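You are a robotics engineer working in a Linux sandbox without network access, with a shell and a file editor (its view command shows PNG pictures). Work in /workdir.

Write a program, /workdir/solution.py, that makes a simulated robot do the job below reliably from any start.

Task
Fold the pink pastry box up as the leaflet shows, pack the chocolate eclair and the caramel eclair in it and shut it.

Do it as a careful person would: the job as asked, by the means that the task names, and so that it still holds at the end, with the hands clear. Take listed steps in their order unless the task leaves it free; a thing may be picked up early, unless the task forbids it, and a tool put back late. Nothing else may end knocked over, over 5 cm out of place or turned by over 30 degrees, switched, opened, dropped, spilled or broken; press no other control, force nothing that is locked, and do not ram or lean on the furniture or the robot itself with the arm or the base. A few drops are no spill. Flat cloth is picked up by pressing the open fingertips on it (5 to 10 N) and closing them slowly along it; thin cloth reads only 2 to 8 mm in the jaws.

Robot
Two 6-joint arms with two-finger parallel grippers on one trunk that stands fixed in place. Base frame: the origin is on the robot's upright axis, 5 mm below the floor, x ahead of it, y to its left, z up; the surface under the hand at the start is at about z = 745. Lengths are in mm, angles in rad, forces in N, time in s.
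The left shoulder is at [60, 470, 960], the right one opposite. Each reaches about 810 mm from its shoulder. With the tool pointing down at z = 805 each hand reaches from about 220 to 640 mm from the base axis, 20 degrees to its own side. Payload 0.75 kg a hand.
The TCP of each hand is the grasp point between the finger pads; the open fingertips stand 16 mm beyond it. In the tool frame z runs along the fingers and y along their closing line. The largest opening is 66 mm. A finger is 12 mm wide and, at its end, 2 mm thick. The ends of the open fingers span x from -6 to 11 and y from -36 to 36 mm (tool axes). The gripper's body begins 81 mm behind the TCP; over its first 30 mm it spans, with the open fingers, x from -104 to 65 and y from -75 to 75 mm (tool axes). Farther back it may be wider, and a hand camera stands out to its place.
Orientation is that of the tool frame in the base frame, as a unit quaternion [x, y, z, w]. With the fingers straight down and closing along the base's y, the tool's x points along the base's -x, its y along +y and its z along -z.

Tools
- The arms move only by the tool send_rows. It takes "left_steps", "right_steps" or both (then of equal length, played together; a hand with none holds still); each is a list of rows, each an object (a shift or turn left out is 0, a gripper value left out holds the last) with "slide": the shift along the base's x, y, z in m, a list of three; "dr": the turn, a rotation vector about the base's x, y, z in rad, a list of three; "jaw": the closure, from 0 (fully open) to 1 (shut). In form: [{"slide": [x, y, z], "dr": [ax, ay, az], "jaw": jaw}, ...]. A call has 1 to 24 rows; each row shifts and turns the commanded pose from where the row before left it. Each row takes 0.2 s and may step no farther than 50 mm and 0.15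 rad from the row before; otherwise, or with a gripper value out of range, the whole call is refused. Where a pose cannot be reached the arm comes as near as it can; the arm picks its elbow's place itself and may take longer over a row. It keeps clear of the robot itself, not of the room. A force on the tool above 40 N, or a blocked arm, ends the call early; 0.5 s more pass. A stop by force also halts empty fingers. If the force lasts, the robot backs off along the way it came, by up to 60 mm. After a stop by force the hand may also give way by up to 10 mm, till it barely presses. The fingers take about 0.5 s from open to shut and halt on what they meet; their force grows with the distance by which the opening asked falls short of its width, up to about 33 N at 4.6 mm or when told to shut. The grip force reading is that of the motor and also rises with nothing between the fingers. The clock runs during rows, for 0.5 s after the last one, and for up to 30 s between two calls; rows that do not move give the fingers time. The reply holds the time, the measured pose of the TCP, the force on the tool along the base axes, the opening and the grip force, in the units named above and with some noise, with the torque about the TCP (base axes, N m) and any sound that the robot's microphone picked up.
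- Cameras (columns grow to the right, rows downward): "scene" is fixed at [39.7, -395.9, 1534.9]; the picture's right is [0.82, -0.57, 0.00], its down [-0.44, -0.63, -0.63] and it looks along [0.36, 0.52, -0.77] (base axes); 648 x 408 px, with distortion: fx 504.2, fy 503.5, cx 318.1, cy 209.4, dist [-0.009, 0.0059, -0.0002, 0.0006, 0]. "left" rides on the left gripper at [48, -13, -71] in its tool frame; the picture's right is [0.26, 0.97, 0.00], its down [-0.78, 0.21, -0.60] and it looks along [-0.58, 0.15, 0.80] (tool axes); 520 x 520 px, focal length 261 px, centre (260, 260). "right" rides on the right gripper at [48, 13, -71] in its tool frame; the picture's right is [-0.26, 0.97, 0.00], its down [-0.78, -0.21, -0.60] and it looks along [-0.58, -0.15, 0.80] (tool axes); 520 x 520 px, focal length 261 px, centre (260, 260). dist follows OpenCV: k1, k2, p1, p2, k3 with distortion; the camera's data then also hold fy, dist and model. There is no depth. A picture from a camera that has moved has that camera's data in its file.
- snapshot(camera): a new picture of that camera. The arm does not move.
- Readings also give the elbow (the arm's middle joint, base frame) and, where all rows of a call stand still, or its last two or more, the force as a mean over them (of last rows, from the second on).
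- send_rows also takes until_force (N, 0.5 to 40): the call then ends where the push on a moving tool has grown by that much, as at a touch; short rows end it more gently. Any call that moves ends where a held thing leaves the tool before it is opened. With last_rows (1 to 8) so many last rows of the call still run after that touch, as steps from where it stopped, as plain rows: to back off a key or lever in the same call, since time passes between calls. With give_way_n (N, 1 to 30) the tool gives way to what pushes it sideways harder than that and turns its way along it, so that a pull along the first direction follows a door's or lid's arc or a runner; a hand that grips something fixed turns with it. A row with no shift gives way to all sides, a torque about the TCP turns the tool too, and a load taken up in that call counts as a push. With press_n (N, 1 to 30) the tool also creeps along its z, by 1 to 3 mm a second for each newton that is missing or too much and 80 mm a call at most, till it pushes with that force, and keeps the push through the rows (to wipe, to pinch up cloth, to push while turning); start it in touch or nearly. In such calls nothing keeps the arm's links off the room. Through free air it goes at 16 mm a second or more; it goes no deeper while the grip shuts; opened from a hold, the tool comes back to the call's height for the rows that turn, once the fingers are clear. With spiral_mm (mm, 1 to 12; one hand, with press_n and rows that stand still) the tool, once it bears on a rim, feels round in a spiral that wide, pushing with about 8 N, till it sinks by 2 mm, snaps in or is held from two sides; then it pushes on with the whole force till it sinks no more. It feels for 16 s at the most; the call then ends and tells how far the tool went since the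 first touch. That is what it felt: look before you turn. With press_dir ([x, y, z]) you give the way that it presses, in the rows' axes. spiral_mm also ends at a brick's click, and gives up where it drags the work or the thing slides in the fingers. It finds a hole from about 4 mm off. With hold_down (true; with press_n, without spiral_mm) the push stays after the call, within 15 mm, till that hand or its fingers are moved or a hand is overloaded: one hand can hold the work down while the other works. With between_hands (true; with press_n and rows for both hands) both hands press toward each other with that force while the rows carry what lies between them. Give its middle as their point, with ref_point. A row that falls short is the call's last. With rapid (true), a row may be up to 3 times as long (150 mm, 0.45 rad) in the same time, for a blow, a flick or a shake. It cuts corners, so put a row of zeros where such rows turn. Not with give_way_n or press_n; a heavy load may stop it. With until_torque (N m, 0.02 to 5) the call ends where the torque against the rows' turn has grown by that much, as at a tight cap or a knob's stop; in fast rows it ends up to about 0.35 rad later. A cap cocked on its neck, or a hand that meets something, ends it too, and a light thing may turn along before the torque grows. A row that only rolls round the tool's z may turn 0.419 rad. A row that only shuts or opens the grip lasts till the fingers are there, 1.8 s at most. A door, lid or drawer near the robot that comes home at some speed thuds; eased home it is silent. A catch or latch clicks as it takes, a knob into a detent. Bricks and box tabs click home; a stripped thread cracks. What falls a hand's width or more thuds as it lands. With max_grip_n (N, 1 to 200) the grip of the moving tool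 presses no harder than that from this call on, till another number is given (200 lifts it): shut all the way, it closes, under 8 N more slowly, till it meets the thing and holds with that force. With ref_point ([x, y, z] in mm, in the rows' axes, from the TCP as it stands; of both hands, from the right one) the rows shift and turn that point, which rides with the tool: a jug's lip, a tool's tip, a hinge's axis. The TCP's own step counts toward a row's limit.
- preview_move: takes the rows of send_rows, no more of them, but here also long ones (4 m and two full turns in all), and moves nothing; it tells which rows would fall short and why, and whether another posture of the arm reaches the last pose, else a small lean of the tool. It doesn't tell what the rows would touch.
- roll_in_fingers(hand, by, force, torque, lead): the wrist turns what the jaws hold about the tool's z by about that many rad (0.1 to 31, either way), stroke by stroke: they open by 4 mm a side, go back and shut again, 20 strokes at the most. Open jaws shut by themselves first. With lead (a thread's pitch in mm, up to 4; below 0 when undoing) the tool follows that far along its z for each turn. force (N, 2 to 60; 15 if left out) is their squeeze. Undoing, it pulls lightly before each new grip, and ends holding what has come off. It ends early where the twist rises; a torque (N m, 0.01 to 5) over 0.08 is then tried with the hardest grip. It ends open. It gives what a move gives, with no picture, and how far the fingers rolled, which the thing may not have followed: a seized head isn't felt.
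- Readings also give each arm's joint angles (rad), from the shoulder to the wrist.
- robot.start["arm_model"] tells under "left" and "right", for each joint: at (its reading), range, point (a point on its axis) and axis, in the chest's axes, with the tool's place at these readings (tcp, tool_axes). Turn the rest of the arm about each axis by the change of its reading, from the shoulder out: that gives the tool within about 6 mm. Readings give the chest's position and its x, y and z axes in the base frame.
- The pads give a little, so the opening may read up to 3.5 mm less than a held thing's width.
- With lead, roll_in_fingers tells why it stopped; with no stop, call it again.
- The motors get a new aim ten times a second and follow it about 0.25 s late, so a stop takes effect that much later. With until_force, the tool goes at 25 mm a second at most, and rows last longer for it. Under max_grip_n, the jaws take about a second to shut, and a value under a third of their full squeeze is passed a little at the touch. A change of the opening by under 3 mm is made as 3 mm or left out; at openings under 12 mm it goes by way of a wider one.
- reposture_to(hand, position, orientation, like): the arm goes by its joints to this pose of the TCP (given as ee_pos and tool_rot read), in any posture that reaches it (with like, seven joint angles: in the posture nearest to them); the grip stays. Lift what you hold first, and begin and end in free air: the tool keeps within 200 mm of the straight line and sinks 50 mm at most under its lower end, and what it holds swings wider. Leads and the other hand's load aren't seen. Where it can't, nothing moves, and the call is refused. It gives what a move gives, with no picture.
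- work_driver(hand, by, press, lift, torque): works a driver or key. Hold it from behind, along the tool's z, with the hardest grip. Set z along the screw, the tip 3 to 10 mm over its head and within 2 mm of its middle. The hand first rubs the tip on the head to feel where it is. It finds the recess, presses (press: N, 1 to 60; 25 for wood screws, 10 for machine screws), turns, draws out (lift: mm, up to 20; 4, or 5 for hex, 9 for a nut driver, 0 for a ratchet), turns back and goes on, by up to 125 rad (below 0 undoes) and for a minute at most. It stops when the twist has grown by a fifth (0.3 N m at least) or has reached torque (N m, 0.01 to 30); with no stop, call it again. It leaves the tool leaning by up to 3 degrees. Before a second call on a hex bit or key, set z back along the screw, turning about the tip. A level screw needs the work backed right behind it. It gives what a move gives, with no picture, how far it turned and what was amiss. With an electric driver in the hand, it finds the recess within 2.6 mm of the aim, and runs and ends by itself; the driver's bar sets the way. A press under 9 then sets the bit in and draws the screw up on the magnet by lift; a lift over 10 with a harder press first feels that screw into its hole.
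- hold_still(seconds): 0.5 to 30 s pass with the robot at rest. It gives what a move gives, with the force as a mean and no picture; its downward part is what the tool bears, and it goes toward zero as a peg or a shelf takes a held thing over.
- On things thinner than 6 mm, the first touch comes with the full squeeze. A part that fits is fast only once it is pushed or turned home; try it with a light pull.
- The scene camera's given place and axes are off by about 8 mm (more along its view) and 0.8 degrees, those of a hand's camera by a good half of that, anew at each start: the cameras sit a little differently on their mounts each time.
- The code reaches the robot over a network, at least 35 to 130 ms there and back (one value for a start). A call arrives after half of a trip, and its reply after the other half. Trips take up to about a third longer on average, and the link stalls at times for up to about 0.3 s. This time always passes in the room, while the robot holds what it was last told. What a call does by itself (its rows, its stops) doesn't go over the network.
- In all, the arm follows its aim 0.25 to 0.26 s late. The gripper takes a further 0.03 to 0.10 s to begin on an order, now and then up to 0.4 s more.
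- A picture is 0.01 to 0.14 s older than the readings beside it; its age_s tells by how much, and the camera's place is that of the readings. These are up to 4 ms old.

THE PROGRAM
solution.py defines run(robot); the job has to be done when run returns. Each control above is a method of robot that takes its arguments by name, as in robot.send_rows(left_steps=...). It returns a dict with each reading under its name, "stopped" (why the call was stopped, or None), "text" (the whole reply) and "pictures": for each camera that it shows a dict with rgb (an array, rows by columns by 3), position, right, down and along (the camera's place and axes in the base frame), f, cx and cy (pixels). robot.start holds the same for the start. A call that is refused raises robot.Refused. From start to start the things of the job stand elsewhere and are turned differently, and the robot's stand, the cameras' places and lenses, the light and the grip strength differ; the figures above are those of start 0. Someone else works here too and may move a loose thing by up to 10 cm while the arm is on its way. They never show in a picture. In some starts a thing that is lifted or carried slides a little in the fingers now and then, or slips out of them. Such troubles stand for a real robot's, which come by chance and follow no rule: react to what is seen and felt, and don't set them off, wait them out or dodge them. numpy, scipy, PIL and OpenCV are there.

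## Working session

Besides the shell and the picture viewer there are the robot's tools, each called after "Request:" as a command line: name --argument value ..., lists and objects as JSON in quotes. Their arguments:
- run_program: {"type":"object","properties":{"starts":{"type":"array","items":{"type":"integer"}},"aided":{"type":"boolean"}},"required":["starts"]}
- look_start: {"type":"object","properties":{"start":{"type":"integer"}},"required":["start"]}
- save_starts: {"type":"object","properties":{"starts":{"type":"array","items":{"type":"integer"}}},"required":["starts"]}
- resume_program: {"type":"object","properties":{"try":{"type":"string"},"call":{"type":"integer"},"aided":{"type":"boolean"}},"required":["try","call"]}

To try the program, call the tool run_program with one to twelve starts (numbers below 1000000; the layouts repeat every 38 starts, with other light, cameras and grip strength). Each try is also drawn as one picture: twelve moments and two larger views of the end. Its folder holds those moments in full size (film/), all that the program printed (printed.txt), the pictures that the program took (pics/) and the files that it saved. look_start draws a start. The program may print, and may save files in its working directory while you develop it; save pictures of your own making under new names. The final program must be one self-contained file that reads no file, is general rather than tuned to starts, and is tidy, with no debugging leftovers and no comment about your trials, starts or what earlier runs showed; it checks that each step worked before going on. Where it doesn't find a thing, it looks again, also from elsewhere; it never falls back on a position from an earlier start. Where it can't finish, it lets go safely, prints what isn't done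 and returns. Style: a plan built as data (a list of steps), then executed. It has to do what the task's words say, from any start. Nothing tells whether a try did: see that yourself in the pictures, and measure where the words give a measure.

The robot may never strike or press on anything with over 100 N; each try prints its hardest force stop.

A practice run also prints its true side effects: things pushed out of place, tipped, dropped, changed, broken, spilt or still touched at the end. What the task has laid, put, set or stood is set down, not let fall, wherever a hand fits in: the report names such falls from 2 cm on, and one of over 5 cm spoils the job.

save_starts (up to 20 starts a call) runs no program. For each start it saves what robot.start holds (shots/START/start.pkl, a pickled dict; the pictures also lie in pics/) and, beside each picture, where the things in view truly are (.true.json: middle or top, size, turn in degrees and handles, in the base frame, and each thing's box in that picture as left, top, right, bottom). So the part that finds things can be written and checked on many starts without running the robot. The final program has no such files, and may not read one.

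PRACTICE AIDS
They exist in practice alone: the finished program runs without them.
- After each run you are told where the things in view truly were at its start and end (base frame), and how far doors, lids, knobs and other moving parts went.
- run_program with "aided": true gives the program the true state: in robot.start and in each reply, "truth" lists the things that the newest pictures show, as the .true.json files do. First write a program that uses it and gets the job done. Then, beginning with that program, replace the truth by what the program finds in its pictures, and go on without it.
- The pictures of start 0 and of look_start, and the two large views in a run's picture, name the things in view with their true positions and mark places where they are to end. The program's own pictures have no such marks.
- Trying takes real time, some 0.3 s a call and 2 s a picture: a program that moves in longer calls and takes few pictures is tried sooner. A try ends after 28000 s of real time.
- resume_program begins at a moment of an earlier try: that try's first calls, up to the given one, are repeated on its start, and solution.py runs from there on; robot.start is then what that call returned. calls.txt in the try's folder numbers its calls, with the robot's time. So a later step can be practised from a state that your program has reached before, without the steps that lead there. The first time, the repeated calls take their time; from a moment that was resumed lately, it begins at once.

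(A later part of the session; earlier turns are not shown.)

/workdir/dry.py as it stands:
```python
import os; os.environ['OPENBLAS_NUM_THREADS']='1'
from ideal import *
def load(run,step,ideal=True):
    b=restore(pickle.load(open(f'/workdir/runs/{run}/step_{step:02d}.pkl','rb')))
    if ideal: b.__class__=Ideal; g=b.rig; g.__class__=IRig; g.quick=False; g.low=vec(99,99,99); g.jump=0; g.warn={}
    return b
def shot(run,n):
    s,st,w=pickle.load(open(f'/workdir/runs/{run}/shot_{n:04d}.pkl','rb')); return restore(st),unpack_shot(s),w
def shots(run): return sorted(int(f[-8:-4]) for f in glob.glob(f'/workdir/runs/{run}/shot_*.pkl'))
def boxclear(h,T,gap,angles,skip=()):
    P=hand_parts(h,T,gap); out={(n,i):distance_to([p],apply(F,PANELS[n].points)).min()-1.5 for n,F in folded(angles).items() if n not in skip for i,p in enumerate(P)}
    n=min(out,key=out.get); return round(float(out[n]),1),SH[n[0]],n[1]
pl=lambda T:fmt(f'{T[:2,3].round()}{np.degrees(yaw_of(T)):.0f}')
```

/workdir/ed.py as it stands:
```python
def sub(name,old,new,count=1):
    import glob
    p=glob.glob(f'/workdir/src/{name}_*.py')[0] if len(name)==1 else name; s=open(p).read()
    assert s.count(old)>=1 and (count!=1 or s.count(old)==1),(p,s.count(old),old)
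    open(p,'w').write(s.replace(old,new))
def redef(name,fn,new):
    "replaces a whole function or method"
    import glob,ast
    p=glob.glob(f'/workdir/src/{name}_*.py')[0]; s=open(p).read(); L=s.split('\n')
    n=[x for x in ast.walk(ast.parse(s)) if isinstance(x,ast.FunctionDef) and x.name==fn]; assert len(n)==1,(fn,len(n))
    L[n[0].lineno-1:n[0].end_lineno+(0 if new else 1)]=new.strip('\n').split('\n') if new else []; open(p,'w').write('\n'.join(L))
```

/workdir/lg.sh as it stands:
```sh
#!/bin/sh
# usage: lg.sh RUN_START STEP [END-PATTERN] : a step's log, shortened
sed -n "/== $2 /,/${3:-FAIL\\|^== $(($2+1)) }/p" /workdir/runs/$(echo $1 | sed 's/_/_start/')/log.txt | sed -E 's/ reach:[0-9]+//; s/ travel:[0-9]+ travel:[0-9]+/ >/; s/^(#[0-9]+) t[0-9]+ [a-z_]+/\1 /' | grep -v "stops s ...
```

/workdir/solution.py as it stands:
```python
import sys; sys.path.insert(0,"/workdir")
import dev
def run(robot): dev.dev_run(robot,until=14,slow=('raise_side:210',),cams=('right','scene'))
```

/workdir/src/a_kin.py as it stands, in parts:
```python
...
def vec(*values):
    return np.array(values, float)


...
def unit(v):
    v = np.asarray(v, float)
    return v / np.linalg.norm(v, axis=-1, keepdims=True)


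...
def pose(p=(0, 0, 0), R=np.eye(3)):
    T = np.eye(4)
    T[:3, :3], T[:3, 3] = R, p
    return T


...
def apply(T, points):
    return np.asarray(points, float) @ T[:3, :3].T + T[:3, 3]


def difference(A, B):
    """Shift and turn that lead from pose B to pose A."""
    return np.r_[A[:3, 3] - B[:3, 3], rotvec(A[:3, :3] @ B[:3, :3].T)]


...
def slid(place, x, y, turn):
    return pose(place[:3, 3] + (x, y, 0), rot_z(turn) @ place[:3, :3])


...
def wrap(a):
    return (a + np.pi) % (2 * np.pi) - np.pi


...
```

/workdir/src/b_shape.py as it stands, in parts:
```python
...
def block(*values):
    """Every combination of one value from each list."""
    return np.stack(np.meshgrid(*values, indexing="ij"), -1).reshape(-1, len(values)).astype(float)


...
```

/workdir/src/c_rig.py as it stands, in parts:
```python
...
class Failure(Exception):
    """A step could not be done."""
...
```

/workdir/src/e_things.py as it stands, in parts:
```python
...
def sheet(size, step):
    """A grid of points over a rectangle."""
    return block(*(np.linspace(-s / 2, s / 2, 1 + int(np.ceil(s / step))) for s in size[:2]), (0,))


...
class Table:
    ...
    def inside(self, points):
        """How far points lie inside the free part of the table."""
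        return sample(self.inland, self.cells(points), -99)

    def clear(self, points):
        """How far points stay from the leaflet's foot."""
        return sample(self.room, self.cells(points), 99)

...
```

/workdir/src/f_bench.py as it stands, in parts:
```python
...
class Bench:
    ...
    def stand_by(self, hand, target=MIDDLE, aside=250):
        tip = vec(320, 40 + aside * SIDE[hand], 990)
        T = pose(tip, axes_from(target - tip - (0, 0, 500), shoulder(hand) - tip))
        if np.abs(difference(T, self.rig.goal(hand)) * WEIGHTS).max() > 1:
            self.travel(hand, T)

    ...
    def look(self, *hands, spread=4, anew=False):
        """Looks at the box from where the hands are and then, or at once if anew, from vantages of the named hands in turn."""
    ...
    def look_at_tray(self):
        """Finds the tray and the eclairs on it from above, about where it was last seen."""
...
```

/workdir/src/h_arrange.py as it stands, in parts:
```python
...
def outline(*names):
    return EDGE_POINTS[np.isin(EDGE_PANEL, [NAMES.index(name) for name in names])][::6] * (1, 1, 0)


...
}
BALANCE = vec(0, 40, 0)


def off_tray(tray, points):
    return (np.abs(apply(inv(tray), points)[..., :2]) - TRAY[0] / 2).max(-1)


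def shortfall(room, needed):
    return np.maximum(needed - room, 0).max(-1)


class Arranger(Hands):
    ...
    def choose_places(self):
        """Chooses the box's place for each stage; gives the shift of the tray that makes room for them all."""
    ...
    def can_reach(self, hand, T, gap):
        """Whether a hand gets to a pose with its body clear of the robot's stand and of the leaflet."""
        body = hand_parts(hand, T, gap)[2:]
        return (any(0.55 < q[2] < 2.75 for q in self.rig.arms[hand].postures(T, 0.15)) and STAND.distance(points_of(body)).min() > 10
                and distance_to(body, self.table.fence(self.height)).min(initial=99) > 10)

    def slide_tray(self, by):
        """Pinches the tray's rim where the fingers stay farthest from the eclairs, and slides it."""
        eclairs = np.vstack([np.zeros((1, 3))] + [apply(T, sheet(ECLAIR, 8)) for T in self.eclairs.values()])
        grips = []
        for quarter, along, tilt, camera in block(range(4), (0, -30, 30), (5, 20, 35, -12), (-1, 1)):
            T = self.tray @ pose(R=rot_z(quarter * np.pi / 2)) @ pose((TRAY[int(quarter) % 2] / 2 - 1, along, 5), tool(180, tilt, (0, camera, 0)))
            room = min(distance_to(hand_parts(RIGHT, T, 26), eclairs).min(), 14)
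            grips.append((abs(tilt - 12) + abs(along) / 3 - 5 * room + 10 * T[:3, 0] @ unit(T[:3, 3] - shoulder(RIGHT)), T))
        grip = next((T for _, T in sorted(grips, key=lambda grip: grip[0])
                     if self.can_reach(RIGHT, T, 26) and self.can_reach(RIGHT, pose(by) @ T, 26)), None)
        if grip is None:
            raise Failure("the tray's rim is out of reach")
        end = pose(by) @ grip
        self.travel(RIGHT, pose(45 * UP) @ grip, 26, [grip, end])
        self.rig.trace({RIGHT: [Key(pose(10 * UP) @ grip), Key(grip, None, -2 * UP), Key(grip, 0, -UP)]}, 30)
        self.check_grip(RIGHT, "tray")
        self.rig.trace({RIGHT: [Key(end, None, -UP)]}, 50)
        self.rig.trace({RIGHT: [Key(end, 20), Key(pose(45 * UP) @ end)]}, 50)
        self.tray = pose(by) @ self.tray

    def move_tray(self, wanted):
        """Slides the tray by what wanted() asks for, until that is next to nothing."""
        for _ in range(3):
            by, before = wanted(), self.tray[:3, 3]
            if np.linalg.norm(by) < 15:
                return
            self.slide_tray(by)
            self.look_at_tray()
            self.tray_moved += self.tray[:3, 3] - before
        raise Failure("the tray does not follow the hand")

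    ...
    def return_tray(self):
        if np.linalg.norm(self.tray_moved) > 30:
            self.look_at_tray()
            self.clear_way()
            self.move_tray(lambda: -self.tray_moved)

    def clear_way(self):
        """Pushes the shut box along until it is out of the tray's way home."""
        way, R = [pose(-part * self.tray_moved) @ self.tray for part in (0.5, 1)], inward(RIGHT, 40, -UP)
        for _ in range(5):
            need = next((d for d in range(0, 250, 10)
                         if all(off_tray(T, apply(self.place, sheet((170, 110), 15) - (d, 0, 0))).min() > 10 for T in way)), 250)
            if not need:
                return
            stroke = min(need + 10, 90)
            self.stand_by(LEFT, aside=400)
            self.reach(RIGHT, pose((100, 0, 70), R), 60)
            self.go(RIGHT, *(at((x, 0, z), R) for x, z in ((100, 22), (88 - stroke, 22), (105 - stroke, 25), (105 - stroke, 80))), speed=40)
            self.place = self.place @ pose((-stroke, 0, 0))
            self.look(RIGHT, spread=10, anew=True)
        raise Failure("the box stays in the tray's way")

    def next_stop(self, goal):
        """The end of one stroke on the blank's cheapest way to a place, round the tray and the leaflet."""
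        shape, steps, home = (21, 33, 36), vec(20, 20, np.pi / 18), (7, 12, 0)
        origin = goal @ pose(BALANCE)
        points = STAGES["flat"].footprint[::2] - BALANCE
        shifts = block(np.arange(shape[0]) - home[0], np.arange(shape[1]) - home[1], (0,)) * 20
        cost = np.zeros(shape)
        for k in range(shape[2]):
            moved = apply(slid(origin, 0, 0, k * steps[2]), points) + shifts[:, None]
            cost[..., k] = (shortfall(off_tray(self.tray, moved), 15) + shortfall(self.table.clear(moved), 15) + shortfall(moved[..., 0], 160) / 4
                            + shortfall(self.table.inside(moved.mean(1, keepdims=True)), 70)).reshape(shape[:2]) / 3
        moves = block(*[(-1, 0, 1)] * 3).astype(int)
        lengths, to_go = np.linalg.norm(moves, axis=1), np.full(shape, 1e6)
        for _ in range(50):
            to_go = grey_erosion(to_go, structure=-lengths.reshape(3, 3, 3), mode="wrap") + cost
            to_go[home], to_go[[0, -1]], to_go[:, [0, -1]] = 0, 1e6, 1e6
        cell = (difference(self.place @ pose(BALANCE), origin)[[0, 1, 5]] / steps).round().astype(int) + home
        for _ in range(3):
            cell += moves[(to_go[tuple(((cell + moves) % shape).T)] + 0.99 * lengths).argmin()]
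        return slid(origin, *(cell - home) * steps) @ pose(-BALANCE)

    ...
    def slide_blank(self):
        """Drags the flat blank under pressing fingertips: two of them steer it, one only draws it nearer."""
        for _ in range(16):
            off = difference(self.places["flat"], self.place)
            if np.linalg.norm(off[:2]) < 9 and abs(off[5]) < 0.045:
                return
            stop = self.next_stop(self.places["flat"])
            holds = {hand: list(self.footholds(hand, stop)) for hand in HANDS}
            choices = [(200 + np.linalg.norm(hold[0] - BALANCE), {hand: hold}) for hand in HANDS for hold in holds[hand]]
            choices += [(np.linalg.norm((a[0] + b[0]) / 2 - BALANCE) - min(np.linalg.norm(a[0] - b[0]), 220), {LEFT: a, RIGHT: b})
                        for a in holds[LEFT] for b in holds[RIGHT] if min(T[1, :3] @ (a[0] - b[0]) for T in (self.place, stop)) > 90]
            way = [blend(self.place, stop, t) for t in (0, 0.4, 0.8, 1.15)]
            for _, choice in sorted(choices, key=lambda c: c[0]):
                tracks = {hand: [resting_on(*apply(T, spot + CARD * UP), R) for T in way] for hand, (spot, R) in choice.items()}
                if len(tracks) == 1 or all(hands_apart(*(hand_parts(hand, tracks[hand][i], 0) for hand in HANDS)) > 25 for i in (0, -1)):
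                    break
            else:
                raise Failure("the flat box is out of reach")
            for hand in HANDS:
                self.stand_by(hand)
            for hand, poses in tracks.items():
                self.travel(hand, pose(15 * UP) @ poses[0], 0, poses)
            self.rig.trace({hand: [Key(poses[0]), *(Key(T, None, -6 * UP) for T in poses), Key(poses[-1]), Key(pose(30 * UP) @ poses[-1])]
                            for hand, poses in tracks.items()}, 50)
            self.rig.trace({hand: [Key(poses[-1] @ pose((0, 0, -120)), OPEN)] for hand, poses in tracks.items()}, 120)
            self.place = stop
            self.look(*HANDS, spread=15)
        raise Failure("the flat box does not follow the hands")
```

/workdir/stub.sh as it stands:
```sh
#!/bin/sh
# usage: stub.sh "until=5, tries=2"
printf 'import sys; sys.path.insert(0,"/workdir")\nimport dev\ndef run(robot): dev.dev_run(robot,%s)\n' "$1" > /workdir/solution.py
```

```bash
cd /workdir && grep -n "def slid" -A4 src/a_kin.py; cat > t1.py <<'E'
from dry import *
for d in sorted(glob.glob('runs/06[01]_*/step_04.pkl')):
    r=d.split('/')[1]; b=load(r,3); t0=dict(THINGS.get('white eclair tray',{})); by=b.choose_places(); G=[]
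    if np.linalg.norm(by)<15: continue
    b.travel=lambda h,T,g,l:G.append(l[0]); b.rig.trace=lambda *a:0; c=b.tray[:3,3].copy()
    try: b.slide_tray(by)
    except Failure: continue
    b2=load(r,4); t1=THINGS['white eclair tray']; mv=vec(*t1['centre'])-t0['centre']; u=unit(mv+1e-6); p=G[0][:3,3]-c
    pr(r[9:],'by',by[:2],'true',mv[:2].round(),'turn',round(t1['yaw']-t0['yaw']),'lead',round(p@u),'lever',round(np.cross(u,p)[2]),'tilt',round(np.degrees(np.arccos(-G[0][2,2]))))
E
python t1.py
```

```text
80:def slid(place, x, y, turn):
81-    return pose(place[:3, 3] + (x, y, 0), rot_z(turn) @ place[:3, :3])
82-
83-
84-def yaw_of(T):
0 by [20 -30] true [9 -19] turn 0 lead 79 lever -3 tilt 20
1 by [50 -110] true [50 -99] turn 0 lead -63 lever -56 tilt 5
15 by [-70 -90] true [-57 -110] turn 0 lead 45 lever -65 tilt 20
19 by [30 -190] true [35 -183] turn 0 lead 54 lever -65 tilt 20
20 by [60 0] true [55 0] turn 0 lead 14 lever -78 tilt 20
28 by [60 -120] true [-19 -146] turn 0 lead 5 lever -84 tilt 5
3 by [0 -150] true [1 -149] turn 0 lead 29 lever -73 tilt 20
30 by [0 -160] true [1 -165] turn 0 lead 6 lever 84 tilt 5
33 by [50 -100] true [72 -84] turn 0 lead 84 lever 1 tilt 5
38 by [10 -20] true [10 -18] turn 1 lead -79 lever 9 tilt 5
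39 by [50 -100] true [49 -100] turn 0 lead -57 lever -54 tilt 20
40 by [-50 -70] true [-53 -70] turn 1 lead 79 lever -4 tilt 20
41 by [10 -160] true [-3 -156] turn 1 lead 31 lever -73 tilt 20
53 by [-70 -90] true [-69 -99] turn 0 lead 52 lever -59 tilt 20
57 by [40 -190] true [40 -183] turn 1 lead 53 lever -65 tilt 20
58 by [50 0] true [47 0] turn 1 lead 78 lever 13 tilt 20
66 by [50 -120] true [53 -120] turn 0 lead -37 lever -70 tilt 20
68 by [60 -160] true [56 -157] turn 1 lead 73 lever -31 tilt 20
70 by [60 -100] true [61 -97] turn 0 lead 83 lever 15 tilt 20
71 by [80 -90] true [57 -86] turn 1 lead -83 lever -12 tilt 20
75 by [-40 -150] true [-39 -147] turn 1 lead 83 lever -13 tilt 20
```

```bash
cd /workdir && cat > t1.py <<'E'
from dry import *
for d in sorted(glob.glob('runs/061_*')):
    r=d.split('/')[1]; o=[]; last=None
    for f in sorted(glob.glob(d+'/step_*.pkl')):
        t=pickle.load(open(f,'rb'))[4].get('white eclair tray')
        if t:
            v=vec(*t['centre'][:2],t['yaw'])
            if last is None or np.abs(v-last).max()>2: o+=[f[-6:-4],v.round()]; last=v
    pr(r[9:],*o)
E
python t1.py; ls runs/061_start40 | grep -v "shot_\|glance_\|step_"
```

```text
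38 01 [442 -190 -158] 04 [452 -208 -157]
39 01 [467 -97 -111] 04 [516 -197 -111]
40 03 [556 -127 -42] 04 [503 -197 -41] 05 [466 -236 -13]
41 03 [510 -46 112] 04 [507 -202 113]
53 03 [586 -108 -82] 04 [517 -207 -82]
57 01 [469 0 -129] 04 [509 -183 -128]
58 01 [255 -323 100] 04 [302 -323 101]
66 02 [459 -60 -94] 04 [512 -180 -94]
68 01 [366 -93 -4] 04 [422 -250 -3]
70 01 [279 -178 132] 04 [340 -275 132] 23 [284 -180 132]
71 01 [457 -146 131] 04 [514 -232 132]
75 02 [565 -63 66] 04 [526 -210 67]
calls.txt
film
film.png
log.txt
out.txt
pics
printed.txt
solution.py
```

```bash
cd /workdir && ./lg.sh 061_40 4 | grep -o "box\[[^]]*\]" | tr '\n' ' '; cat > t1.py <<'E'
from dry import *
b=load('061_start40',4); im=np.zeros((720,1000,3),np.uint8)
px=lambda p:np.c_[600-p[:,1],840-p[:,0]].round().astype(int)
g=block(np.arange(120,840,4),np.arange(-400,600,4),(0,))
for p,i,c in zip(px(g),b.table.inside(g),b.table.clear(g)): cv2.rectangle(im,tuple(p-2),tuple(p+2),(0,0,120) if c<0 else (70,70,70) if i>0 else (0,0,0),-1)
for p in px(apply(b.tray,sheet(TRAY,8))): cv2.circle(im,tuple(p),2,(255,255,255),-1)
for k in range(9):
    P=apply(b.place,STAGES['flat'].footprint); pr(pl(b.place),off_tray(b.tray,P).min().round(),b.table.clear(P).min().round(),P[:,0].min().round())
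    for n in NAMES: cv2.polylines(im,[px(apply(b.place,np.c_[PANELS[n].outline,0*PANELS[n].outline[:,0]]))],True,(255-30*k,30*k,200*(k%2)),1)
    b.place=b.next_stop(b.places['flat'])
cv2.imwrite('v/a.png',cv2.resize(im,None,fx=.8,fy=.8,interpolation=cv2.INTER_AREA))
E
python t1.py
```

```text
box[461 190 54 0] box[410 122 28 0] box[417 79 11 0] box[420 66 -3 0] box[412 62 -14 0] box[405 60 -22 0] box[390 59 -34 0] box[374 58 -48 0] box[370 73 -58 0] box[384 67 -67 0] box[368 61 -73 0] box[356 58 -77 0] box[348 56 -81 0] [500 246]52 123.0 7.0 270.0
[417 168]18 110.0 93.0 217.0
[376 106]-12 59.0 156.0 173.0
[358 96]-42 21.0 127.0 182.0
[347 73]-72 22.0 134.0 218.0
[345 60]-82 28.0 136.0 230.0
[345 60]-82 28.0 136.0 230.0
[345 60]-82 28.0 136.0 230.0
[345 60]-82 28.0 136.0 230.0
```

View /workdir/v/a.png

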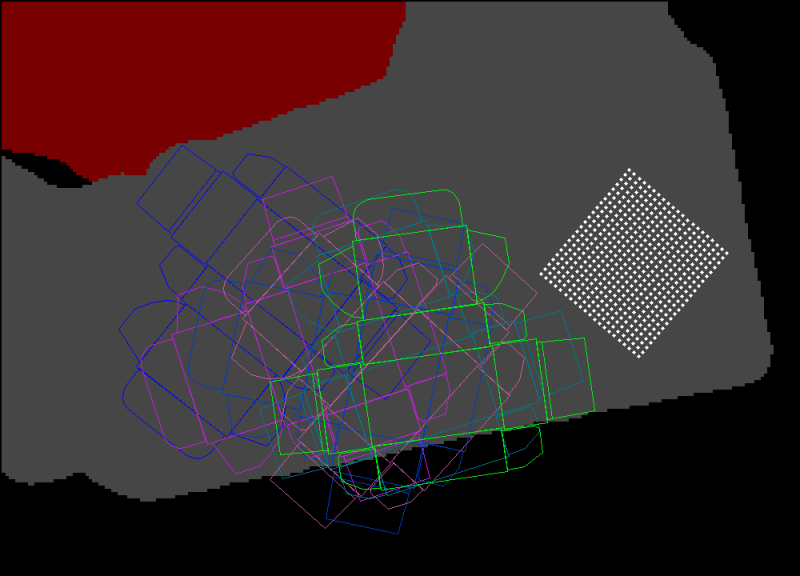

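```bash
cd /workdir && python - <<'E'
from ed import *
sub('h','''            cost[..., k] = (shortfall(off_tray(self.tray, moved), 15) + shortfall(self.table.clear(moved), 15) + shortfall(moved[..., 0], 160) / 4
                            + shortfall(self.table.inside(moved.mean(1, keepdims=True)), 70)).reshape(shape[:2]) / 3
''','''            room = off_tray(self.tray, moved)
            cost[..., k] = (shortfall(room, 15) + shortfall(room, 80) / 15 + shortfall(self.table.clear(moved), 15)
                            + shortfall(moved[..., 0], 160) / 4
                            + shortfall(self.table.inside(moved.mean(1, keepdims=True)), 70)).reshape(shape[:2]) / 3
''')
sub('h','''        """Pinches the tray's rim where the fingers stay farthest from the eclairs, and slides it."""
''','''        """Pinches the tray's rim where the fingers stay farthest from the eclairs, and slides it by (x, y, turn)."""
        move = slid(self.tray, *by) @ inv(self.tray)
''')
sub('h','self.can_reach(RIGHT, pose(by) @ T, 26)','self.can_reach(RIGHT, move @ T, 26)')
sub('h','end = pose(by) @ grip','end = move @ grip')
sub('h','''        self.tray = pose(by) @ self.tray
''','''        self.follow_tray(move)

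    def follow_tray(self, move=np.eye(4)):
        """Finds the tray after the robot has moved it, and takes note of how far it went."""
        before, self.tray = self.tray, move @ self.tray
        try:
            self.look_at_tray()
        finally:
            x, y, turn = difference(self.tray, before)[[0, 1, 5]]
            self.tray_moved += (x, y, wrap(4 * turn) / 4)
''')
redef('h','move_tray','''
    def move_tray(self, wanted):
        """Slides the tray by what wanted() asks for, until that is next to nothing."""
        for _ in range(3):
            by = wanted()
            if np.linalg.norm(by * TRAY_SCALE) < 15:
                return
            self.slide_tray(by)
        raise Failure("the tray does not follow the hand")
''')
sub('h','np.linalg.norm(self.tray_moved) > 30','np.linalg.norm(self.tray_moved * TRAY_SCALE) > 28')
sub('h','BALANCE = vec(0, 40, 0)\n','BALANCE = vec(0, 40, 0)\nTRAY_SCALE = vec(1, 1, 80)\n')
sub('h','[pose(-part * self.tray_moved) @ self.tray for part in (0.5, 1)]','[slid(self.tray, *-part * self.tray_moved) for part in (0.5, 1)]')
sub('h','''            self.look(*HANDS, spread=15)
        raise''','''            self.look(*HANDS, spread=15)
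            if off_tray(self.tray, apply(self.place, STAGES["flat"].footprint)).min() < 5:
                self.stand_by(LEFT)
                self.follow_tray()
        raise''')
E
python t1.py; ./stub.sh "until=99,tries=2"; cat dev.py; python ideal.py
```

```text
[500 246]52 123.0 7.0 270.0
[417 188]18 123.0 87.0 217.0
[376 186]-12 110.0 125.0 173.0
[338 176]-42 88.0 119.0 162.0
[327 133]-72 76.0 133.0 198.0
[345 80]-82 41.0 129.0 230.0
[345 60]-82 28.0 136.0 230.0
[345 60]-82 28.0 136.0 230.0
[345 60]-82 28.0 136.0 230.0
# dev helpers: loads the source parts, adds logging and truth
import glob,pickle,sys,os,time,json
for _f in sorted(glob.glob('/workdir/src/*.py')): exec(compile(open(_f).read(),_f,'exec'))
np.set_printoptions(suppress=True,linewidth=200,precision=2)
deg=np.radians
exec(open('/workdir/hook.py').read())
back [37.74 30.33 15] 0.22 2 {}
walls [18.94 65.22 13.41] 0.23 5 {}
wings [36.55 97.9 32.61] 0.2 3 {}
lid [37.04 28.97 38.57] 0.23 1 {}
```

Request:
run_program --starts '[76,77,78,91,96,104,109,81,82,84,98,103]' --aided true

```text
start 76: the program ran to its end; ended at 923 s after 524 calls; force stops 0; side effects: none; picture: runs/063_start76/film.png
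truly, at the start (base frame, mm): pink pastry box middle [343.0, 103.0, 745.0], turned -110.0 degrees; chocolate eclair middle [477.0, -175.0, 760.0], turned -70.0 degrees; pink pastry box inside top [347.0, 102.0, 747.0], turned -110.0 degrees; caramel eclair middle [407.0, -204.0, 760.0], turned -66.0 degrees; white eclair tray middle [442.0, -190.0, 748.0], turned -158.0 degrees; pink pastry box front wall middle [269.0, 130.0, 745.0], turned to 0.0 degrees (shut 90.0, open 0.0); pink pastry box left outer wall middle [381.0, 208.0, 745.0], turned to -0.0 degrees (shut 90.0, open 0.0); pink pastry box left front ear middle [305.0, 226.0, 745.0], turned to -0.0 degrees (shut 90.0, open 0.0); pink pastry box right inner wall middle [285.0, -58.0, 745.0], turned to -0.0 degrees (shut 90.0, open 0.0); pink pastry box back wall middle [418.0, 76.0, 745.0], turned to -0.0 degrees (shut 90.0, open 0.0); pink pastry box left wall top middle [392.0, 237.0, 745.0], turned to -0.0 degrees (shut 90.0, open 0.0); pink pastry box right back ear middle [382.0, -19.0, 745.0], turned to 0.0 degrees (shut 90.0, open 0.0); pink pastry box left back ear middle [451.0, 173.0, 745.0], turned to 0.0 degrees (shut 90.0, open 0.0); pink pastry box right lid wing middle [460.0, -37.0, 745.0], turned to 0.0 degrees (shut 90.0, open 0.0); pink pastry box right wall top middle [295.0, -30.0, 745.0], turned to -0.0 degrees (shut 90.0, open 0.0); pink pastry box right front ear middle [236.0, 33.0, 745.0], turned to -0.0 degrees (shut 90.0, open 0.0)
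truly, at the end (base frame, mm): pink pastry box right wall top middle [381.0, -83.0, 800.0], turned to 87.8 degrees (shut 90.0, open 0.0); pink pastry box right outer wall middle [380.0, -87.0, 773.0], turned to 89.5 degrees (shut 90.0, open 0.0); pink pastry box right inner wall middle [381.0, -80.0, 774.0], turned to 91.4 degrees (shut 90.0, open 0.0); pink pastry box right lid wing middle [382.0, -71.0, 778.0], turned to 100.8 degrees (shut 90.0, open 0.0); white eclair tray middle [451.0, -210.0, 748.0], turned -158.0 degrees; pink pastry box left wall top middle [388.0, 77.0, 800.0], turned to 94.0 degrees (shut 90.0, open 0.0); pink pastry box lid middle [385.0, -3.0, 798.0], turned to 91.5 degrees (shut 90.0, open 0.0); pink pastry box front wall middle [333.0, -1.0, 772.0], turned to 89.3 degrees (shut 90.0, open 0.0); pink pastry box left outer wall middle [388.0, 80.0, 773.0], turned to 89.5 degrees (shut 90.0, open 0.0); pink pastry box tuck flap middle [336.0, -1.0, 771.0], turned to 88.0 degrees (shut 90.0, open 0.0); pink pastry box left inner wall middle [388.0, 73.0, 773.0], turned to 85.3 degrees (shut 90.0, open 0.0); pink pastry box left lid wing middle [389.0, 64.0, 778.0], turned to 103.3 degrees (shut 90.0, open 0.0)
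truly, parts that move: pink pastry box front wall turns from 90 (shut) to 0 (open) degrees: 0 at the start, 0 to 90.4 on the way, 89.3 at the end; pink pastry box left outer wall turns from 90 (shut) to 0 (open) degrees: -0 at the start, -0 to 90.5 on the way, 89.5 at the end; pink pastry box left front ear turns from 90 (shut) to 0 (open) degrees: -0 at the start, -0 to 159.1 on the way, 89.4 at the end; pink pastry box right inner wall turns from 90 (shut) to 0 (open) degrees: -0 at the start, -0 to 108.9 on the way, 91.4 at the end; pink pastry box back wall turns from 90 (shut) to 0 (open) degrees: -0 at the start, -0 to 153.6 on the way, 91.2 at the end; pink pastry box left wall top turns from 90 (shut) to 0 (open) degrees: -0 at the start, -0.1 to 98.2 on the way, 94 at the end; pink pastry box right back ear turns from 90 (shut) to 0 (open) degrees: 0 at the start, -47.8 to 146.4 on the way, 89.4 at the end; pink pastry box left back ear turns from 90 (shut) to 0 (open) degrees: 0 at the start, -47.8 to 151.7 on the way, 89.4 at the end

start 77: the program ran to its end; ended at 664 s after 352 calls; force stops 1, the hardest at 40 N; side effects: eclair tray was pushed out of place; pastry box front is still touched; pastry box left inner is still touched; picture: runs/063_start77/film.png
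truly, at the start (base frame, mm): pink pastry box middle [324.0, 128.0, 740.0], turned -29.0 degrees; chocolate eclair middle [481.0, -62.0, 755.0], turned -23.0 degrees; pink pastry box inside top [326.0, 132.0, 741.0], turned -29.0 degrees; caramel eclair middle [453.0, -132.0, 755.0], turned -19.0 degrees; pink pastry box back wall middle [362.0, 197.0, 740.0], turned to -0.0 degrees (shut 90.0, open 0.0); pink pastry box left outer wall middle [227.0, 182.0, 740.0], turned to -0.0 degrees (shut 90.0, open 0.0); pink pastry box left back ear middle [272.0, 245.0, 740.0], turned to 0.0 degrees (shut 90.0, open 0.0); pink pastry box front wall middle [286.0, 59.0, 740.0], turned to 0.0 degrees (shut 90.0, open 0.0); white eclair tray middle [467.0, -97.0, 742.0], turned -111.0 degrees; pink pastry box left wall top middle [200.0, 197.0, 740.0], turned to -0.0 degrees (shut 90.0, open 0.0); pink pastry box right outer wall middle [421.0, 74.0, 740.0], turned to -0.0 degrees (shut 90.0, open 0.0); pink pastry box right back ear middle [451.0, 146.0, 740.0], turned to 0.0 degrees (shut 90.0, open 0.0); pink pastry box left front ear middle [197.0, 110.0, 740.0], turned to -0.0 degrees (shut 90.0, open 0.0); pink pastry box right front ear middle [376.0, 11.0, 740.0], turned to -0.0 degrees (shut 90.0, open 0.0); pink pastry box lid middle [400.0, 265.0, 740.0], turned to -0.0 degrees (shut 90.0, open 0.0); pink pastry box left lid wing middle [319.0, 310.0, 740.0], turned to 0.0 degrees (shut 90.0, open 0.0)
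truly, at the end (base frame, mm): pink pastry box middle [430.0, 74.0, 740.0], turned -96.0 degrees; chocolate eclair middle [532.0, -162.0, 755.0], turned -24.0 degrees; pink pastry box inside top [434.0, 74.0, 741.0], turned -96.0 degrees; caramel eclair middle [504.0, -232.0, 755.0], turned -20.0 degrees; pink pastry box left inner wall middle [440.0, 171.0, 788.0], turned to 19.0 degrees (shut 90.0, open 0.0); pink pastry box front wall middle [378.0, 79.0, 767.0], turned to 88.3 degrees (shut 90.0, open 0.0); pink pastry box left front ear middle [408.0, 156.0, 766.0], turned to 91.5 degrees (shut 90.0, open 0.0); pink pastry box right front ear middle [392.0, -2.0, 766.0], turned to 90.4 degrees (shut 90.0, open 0.0); pink pastry box left wall top middle [442.0, 198.0, 775.0], turned to 101.5 degrees (shut 90.0, open 0.0); pink pastry box left outer wall middle [440.0, 179.0, 756.0], turned to 37.3 degrees (shut 90.0, open 0.0); pink pastry box left back ear middle [468.0, 151.0, 767.0], turned to 89.1 degrees (shut 90.0, open 0.0); pink pastry box right back ear middle [452.0, -10.0, 767.0], turned to 85.4 degrees (shut 90.0, open 0.0); pink pastry box left lid wing middle [511.0, 159.0, 842.0], turned to 2.6 degrees (shut 90.0, open 0.0); pink pastry box right outer wall middle [419.0, -36.0, 740.0], turned to 0.6 degrees (shut 90.0, open 0.0); pink pastry box back wall middle [482.0, 69.0, 767.0], turned to 87.7 degrees (shut 90.0, open 0.0); pink pastry box right wall top middle [416.0, -67.0, 740.0], turned to 0.3 degrees (shut 90.0, open 0.0)
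truly, parts that move: pink pastry box back wall turns from 90 (shut) to 0 (open) degrees: -0 at the start, -0 to 149.4 on the way, 87.7 at the end; pink pastry box left outer wall turns from 90 (shut) to 0 (open) degrees: -0 at the start, -0 to 90.6 on the way, 37.3 at the end; pink pastry box left back ear turns from 90 (shut) to 0 (open) degrees: 0 at the start, -31.8 to 149.6 on the way, 89.1 at the end; pink pastry box front wall turns from 90 (shut) to 0 (open) degrees: 0 at the start, 0 to 89.8 on the way, 88.3 at the end; pink pastry box left wall top turns from 90 (shut) to 0 (open) degrees: -0 at the start, -0 to 101.8 on the way, 101.5 at the end; pink pastry box right outer wall turns from 90 (shut) to 0 (open) degrees: -0 at the start, -0.4 to 2.1 on the way, 0.6 at the end; pink pastry box right back ear turns from 90 (shut) to 0 (open) degrees: 0 at the start, -31.8 to 150.3 on the way, 85.4 at the end; pink pastry box left front ear turns from 90 (shut) to 0 (open) degrees: -0 at the start, -0 to 161.1 on the way, 91.5 at the end

start 78: the program ran to its end; ended at 557 s after 302 calls; force stops 0; side effects: eclair tray was pushed out of place; picture: runs/063_start78/film.png
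truly, at the start (base frame, mm): pink pastry box middle [500.0, 240.0, 733.0], turned 51.0 degrees; chocolate eclair middle [527.0, -102.0, 749.0], turned 46.0 degrees; pink pastry box inside top [497.0, 243.0, 735.0], turned 51.0 degrees; caramel eclair middle [584.0, -152.0, 748.0], turned 50.0 degrees; pink pastry box left lid wing middle [321.0, 268.0, 733.0], turned to 0.0 degrees (shut 90.0, open 0.0); pink pastry box left back ear middle [376.0, 210.0, 733.0], turned to 0.0 degrees (shut 90.0, open 0.0); small cake middle [560.0, -812.0, 767.0], turned -80.0 degrees; pink pastry box lid middle [379.0, 339.0, 733.0], turned to -0.0 degrees (shut 90.0, open 0.0); pink pastry box back wall middle [439.0, 290.0, 733.0], turned to -0.0 degrees (shut 90.0, open 0.0); pink pastry box tuck flap middle [322.0, 386.0, 733.0], turned to -0.0 degrees (shut 90.0, open 0.0); pink pastry box left outer wall middle [430.0, 154.0, 733.0], turned to -0.0 degrees (shut 90.0, open 0.0); pink pastry box left wall top middle [411.0, 130.0, 733.0], turned to -0.0 degrees (shut 90.0, open 0.0); pink pastry box left inner wall middle [392.0, 107.0, 733.0], turned to -0.0 degrees (shut 90.0, open 0.0); pink pastry box right lid wing middle [437.0, 411.0, 733.0], turned to 0.0 degrees (shut 90.0, open 0.0); pink pastry box right back ear middle [505.0, 368.0, 733.0], turned to 0.0 degrees (shut 90.0, open 0.0); pink pastry box left front ear middle [496.0, 112.0, 733.0], turned to -0.0 degrees (shut 90.0, open 0.0)
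truly, at the end (base frame, mm): pink pastry box middle [420.0, 187.0, 733.0], turned 29.0 degrees; chocolate eclair middle [477.0, -169.0, 749.0], turned 47.0 degrees; pink pastry box inside top [418.0, 190.0, 735.0], turned 29.0 degrees; caramel eclair middle [534.0, -219.0, 748.0], turned 51.0 degrees; pink pastry box lid middle [343.0, 323.0, 733.0], turned to 0.0 degrees (shut 90.0, open 0.0); pink pastry box back wall middle [381.0, 256.0, 733.0], turned to -0.0 degrees (shut 90.0, open 0.0); pink pastry box left lid wing middle [263.0, 279.0, 733.0], turned to 0.0 degrees (shut 90.0, open 0.0); pink pastry box left back ear middle [292.0, 204.0, 733.0], turned to 0.0 degrees (shut 90.0, open 0.0); pink pastry box tuck flap middle [307.0, 388.0, 733.0], turned to 0.0 degrees (shut 90.0, open 0.0); pink pastry box right lid wing middle [423.0, 369.0, 733.0], turned to 0.0 degrees (shut 90.0, open 0.0); pink pastry box right back ear middle [471.0, 304.0, 733.0], turned to 0.0 degrees (shut 90.0, open 0.0); pink pastry box left outer wall middle [323.0, 133.0, 733.0], turned to 0.0 degrees (shut 90.0, open 0.0); pink pastry box left wall top middle [296.0, 117.0, 733.0], turned to 0.1 degrees (shut 90.0, open 0.0); pink pastry box left inner wall middle [270.0, 103.0, 733.0], turned to -0.0 degrees (shut 90.0, open 0.0); pink pastry box right outer wall middle [516.0, 241.0, 733.0], turned to 0.0 degrees (shut 90.0, open 0.0); pink pastry box front wall middle [458.0, 118.0, 733.0], turned to 0.0 degrees (shut 90.0, open 0.0)
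truly, parts that move: pink pastry box left lid wing turns from 90 (shut) to 0 (open) degrees: 0 at the start, 0 to 0 on the way, 0 at the end; pink pastry box left back ear turns from 90 (shut) to 0 (open) degrees: 0 at the start, 0 to 0 on the way, 0 at the end; pink pastry box lid turns from 90 (shut) to 0 (open) degrees: -0 at the start, -0 to -0 on the way, 0 at the end; pink pastry box back wall turns from 90 (shut) to 0 (open) degrees: -0 at the start, -0 to -0 on the way, -0 at the end; pink pastry box tuck flap turns from 90 (shut) to 0 (open) degrees: -0 at the start, -0 to -0 on the way, 0 at the end; pink pastry box left outer wall turns from 90 (shut) to 0 (open) degrees: -0 at the start, -0 to -0 on the way, 0 at the end; pink pastry box left wall top turns from 90 (shut) to 0 (open) degrees: -0 at the start, -0 to 0.1 on the way, 0.1 at the end; pink pastry box left inner wall turns from 90 (shut) to 0 (open) degrees: -0 at the start, -0 to -0 on the way, -0 at the end

start 91: the program ran to its end; ended at 971 s after 522 calls; force stops 0; side effects: none; picture: runs/063_start91/film.png
truly, at the start (base frame, mm): pink pastry box middle [333.0, 149.0, 747.0], turned -66.0 degrees; chocolate eclair middle [581.0, -70.0, 762.0], turned 6.0 degrees; pink pastry box inside top [336.0, 150.0, 748.0], turned -66.0 degrees; caramel eclair middle [591.0, -145.0, 762.0], turned 10.0 degrees; pink pastry box lid middle [476.0, 213.0, 747.0], turned to -0.0 degrees (shut 90.0, open 0.0); pink pastry box left lid wing middle [439.0, 297.0, 747.0], turned to 0.0 degrees (shut 90.0, open 0.0); pink pastry box back wall middle [405.0, 181.0, 747.0], turned to -0.0 degrees (shut 90.0, open 0.0); pink pastry box left back ear middle [362.0,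 274.0, 747.0], turned to 0.0 degrees (shut 90.0, open 0.0); pink pastry box tuck flap middle [543.0, 243.0, 747.0], turned to -0.0 degrees (shut 90.0, open 0.0); pink pastry box right lid wing middle [513.0, 129.0, 747.0], turned to 0.0 degrees (shut 90.0, open 0.0); pink pastry box left outer wall middle [287.0, 250.0, 747.0], turned to -0.0 degrees (shut 90.0, open 0.0); pink pastry box right back ear middle [445.0, 87.0, 747.0], turned to 0.0 degrees (shut 90.0, open 0.0); pink pastry box left wall top middle [275.0, 278.0, 747.0], turned to -0.0 degrees (shut 90.0, open 0.0); pink pastry box left inner wall middle [263.0, 306.0, 747.0], turned to -0.0 degrees (shut 90.0, open 0.0); pink pastry box right outer wall middle [378.0, 47.0, 747.0], turned to -0.0 degrees (shut 90.0, open 0.0); leaflet middle [707.0, 268.0, 878.0], turned -65.0 degrees
truly, at the end (base frame, mm): pink pastry box right wall top middle [379.0, -79.0, 802.0], turned to 86.4 degrees (shut 90.0, open 0.0); pink pastry box right outer wall middle [378.0, -83.0, 775.0], turned to 89.5 degrees (shut 90.0, open 0.0); pink pastry box right lid wing middle [380.0, -67.0, 780.0], turned to 101.3 degrees (shut 90.0, open 0.0); pink pastry box lid middle [381.0, 1.0, 800.0], turned to 91.5 degrees (shut 90.0, open 0.0); pink pastry box left wall top middle [382.0, 81.0, 802.0], turned to 88.2 degrees (shut 90.0, open 0.0); pink pastry box front wall middle [329.0, 2.0, 774.0], turned to 89.3 degrees (shut 90.0, open 0.0); pink pastry box tuck flap middle [332.0, 2.0, 773.0], turned to 88.1 degrees (shut 90.0, open 0.0); pink pastry box left outer wall middle [382.0, 84.0, 775.0], turned to 89.5 degrees (shut 90.0, open 0.0); pink pastry box left inner wall middle [382.0, 77.0, 776.0], turned to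 91.1 degrees (shut 90.0, open 0.0); pink pastry box back wall middle [431.0, 0.0, 775.0], turned to 91.2 degrees (shut 90.0, open 0.0); white eclair tray middle [588.0, -106.0, 749.0], turned -83.0 degrees; leaflet middle [707.0, 268.0, 878.0], turned -65.0 degrees
truly, parts that move: pink pastry box lid turns from 90 (shut) to 0 (open) degrees: -0 at the start, -49.9 to 91.5 on the way, 91.5 at the end; pink pastry box left lid wing turns from 90 (shut) to 0 (open) degrees: 0 at the start, -11.6 to 172 on the way, 103.3 at the end; pink pastry box back wall turns from 90 (shut) to 0 (open) degrees: -0 at the start, -0 to 151.2 on the way, 91.2 at the end; pink pastry box left back ear turns from 90 (shut) to 0 (open) degrees: 0 at the start, -38.8 to 147.3 on the way, 89.4 at the end; pink pastry box tuck flap turns from 90 (shut) to 0 (open) degrees: -0 at the start, -0 to 116.1 on the way, 88.1 at the end; pink pastry box right lid wing turns from 90 (shut) to 0 (open) degrees: 0 at the start, 0 to 172 on the way, 101.3 at the end; pink pastry box left outer wall turns from 90 (shut) to 0 (open) degrees: -0 at the start, -0 to 90.5 on the way, 89.5 at the end; pink pastry box right back ear turns from 90 (shut) to 0 (open) degrees: 0 at the start, -38.8 to 145.9 on the way, 89.4 at the end

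start 96: the program ran to its end; ended at 977 s after 539 calls; force stops 0; side effects: none; picture: runs/063_start96/film.png
truly, at the start (base frame, mm): pink pastry box middle [319.0, -28.0, 740.0], turned -115.0 degrees; chocolate eclair middle [262.0, -361.0, 755.0], turned -172.0 degrees; pink pastry box inside top [323.0, -30.0, 741.0], turned -115.0 degrees; caramel eclair middle [248.0, -286.0, 755.0], turned -168.0 degrees; pink pastry box front wall middle [248.0, 5.0, 740.0], turned to 0.0 degrees (shut 90.0, open 0.0); pink pastry box left front ear middle [292.0, 97.0, 740.0], turned to -0.0 degrees (shut 90.0, open 0.0); pink pastry box right front ear middle [205.0, -88.0, 740.0], turned to -0.0 degrees (shut 90.0, open 0.0); pink pastry box back wall middle [391.0, -62.0, 740.0], turned to -0.0 degrees (shut 90.0, open 0.0); pink pastry box left outer wall middle [366.0, 72.0, 740.0], turned to -0.0 degrees (shut 90.0, open 0.0); pink pastry box right outer wall middle [272.0, -129.0, 740.0], turned to -0.0 degrees (shut 90.0, open 0.0); pink pastry box left wall top middle [379.0, 100.0, 740.0], turned to -0.0 degrees (shut 90.0, open 0.0); pink pastry box right wall top middle [259.0, -157.0, 740.0], turned to -0.0 degrees (shut 90.0, open 0.0); pink pastry box left back ear middle [433.0, 31.0, 740.0], turned to 0.0 degrees (shut 90.0, open 0.0); pink pastry box right back ear middle [346.0, -154.0, 740.0], turned to 0.0 degrees (shut 90.0, open 0.0); pink pastry box left inner wall middle [392.0, 127.0, 740.0], turned to -0.0 degrees (shut 90.0, open 0.0); pink pastry box right inner wall middle [246.0, -184.0, 740.0], turned to -0.0 degrees (shut 90.0, open 0.0)
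truly, at the end (base frame, mm): pink pastry box right wall top middle [387.0, -81.0, 795.0], turned to 88.3 degrees (shut 90.0, open 0.0); pink pastry box right outer wall middle [387.0, -85.0, 768.0], turned to 89.5 degrees (shut 90.0, open 0.0); pink pastry box right inner wall middle [387.0, -77.0, 768.0], turned to 91.0 degrees (shut 90.0, open 0.0); pink pastry box right lid wing middle [388.0, -69.0, 773.0], turned to 101.0 degrees (shut 90.0, open 0.0); white eclair tray middle [255.0, -321.0, 742.0], turned 101.0 degrees; pink pastry box lid middle [389.0, -1.0, 793.0], turned to 91.5 degrees (shut 90.0, open 0.0); pink pastry box left wall top middle [390.0, 79.0, 795.0], turned to 87.4 degrees (shut 90.0, open 0.0); pink pastry box front wall middle [336.0, 0.0, 767.0], turned to 89.3 degrees (shut 90.0, open 0.0); pink pastry box tuck flap middle [339.0, 0.0, 766.0], turned to 88.0 degrees (shut 90.0, open 0.0); pink pastry box left outer wall middle [390.0, 82.0, 768.0], turned to 89.5 degrees (shut 90.0, open 0.0); pink pastry box left inner wall middle [390.0, 75.0, 769.0], turned to 91.8 degrees (shut 90.0, open 0.0); pink pastry box back wall middle [439.0, -2.0, 768.0], turned to 91.2 degrees (shut 90.0, open 0.0); leaflet middle [626.0, -239.0, 871.0], turned -112.0 degrees
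truly, parts that move: pink pastry box front wall turns from 90 (shut) to 0 (open) degrees: 0 at the start, 0 to 90.3 on the way, 89.3 at the end; pink pastry box left front ear turns from 90 (shut) to 0 (open) degrees: -0 at the start, -0 to 158.9 on the way, 89.4 at the end; pink pastry box right front ear turns from 90 (shut) to 0 (open) degrees: -0 at the start, -5.6 to 165 on the way, 89.4 at the end; pink pastry box back wall turns from 90 (shut) to 0 (open) degrees: -0 at the start, -0 to 150.3 on the way, 91.2 at the end; pink pastry box left outer wall turns from 90 (shut) to 0 (open) degrees: -0 at the start, -0 to 90.6 on the way, 89.5 at the end; pink pastry box right outer wall turns from 90 (shut) to 0 (open) degrees: -0 at the start, -0 to 90.5 on the way, 89.5 at the end; pink pastry box left wall top turns from 90 (shut) to 0 (open) degrees: -0 at the start, -0 to 91.4 on the way, 87.4 at the end; pink pastry box right wall top turns from 90 (shut) to 0 (open) degrees: -0 at the start, -0 to 92.9 on the way, 88.3 at the end

start 104: the program ran to its end; ended at 1051 s after 579 calls; force stops 0; side effects: none; picture: runs/063_start104/film.png
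truly, at the start (base frame, mm): pink pastry box middle [372.0, 339.0, 741.0], turned -54.0 degrees; chocolate eclair middle [461.0, -22.0, 756.0], turned -6.0 degrees; pink pastry box inside top [375.0, 341.0, 742.0], turned -54.0 degrees; caramel eclair middle [456.0, -98.0, 756.0], turned -2.0 degrees; pink pastry box front wall middle [308.0, 293.0, 741.0], turned to 0.0 degrees (shut 90.0, open 0.0); pink pastry box left front ear middle [249.0, 376.0, 741.0], turned to -0.0 degrees (shut 90.0, open 0.0); pink pastry box left outer wall middle [306.0, 429.0, 741.0], turned to -0.0 degrees (shut 90.0, open 0.0); pink pastry box back wall middle [436.0, 386.0, 741.0], turned to -0.0 degrees (shut 90.0, open 0.0); pink pastry box right front ear middle [370.0, 211.0, 741.0], turned to -0.0 degrees (shut 90.0, open 0.0); pink pastry box left wall top middle [288.0, 454.0, 741.0], turned to -0.0 degrees (shut 90.0, open 0.0); pink pastry box right outer wall middle [437.0, 249.0, 741.0], turned to -0.0 degrees (shut 90.0, open 0.0); pink pastry box left back ear middle [374.0, 467.0, 741.0], turned to 0.0 degrees (shut 90.0, open 0.0); white eclair tray middle [459.0, -60.0, 743.0], turned -94.0 degrees; pink pastry box left inner wall middle [270.0, 478.0, 741.0], turned to -0.0 degrees (shut 90.0, open 0.0); pink pastry box right wall top middle [455.0, 225.0, 741.0], turned to -0.0 degrees (shut 90.0, open 0.0); pink pastry box right back ear middle [495.0, 302.0, 741.0], turned to 0.0 degrees (shut 90.0, open 0.0)
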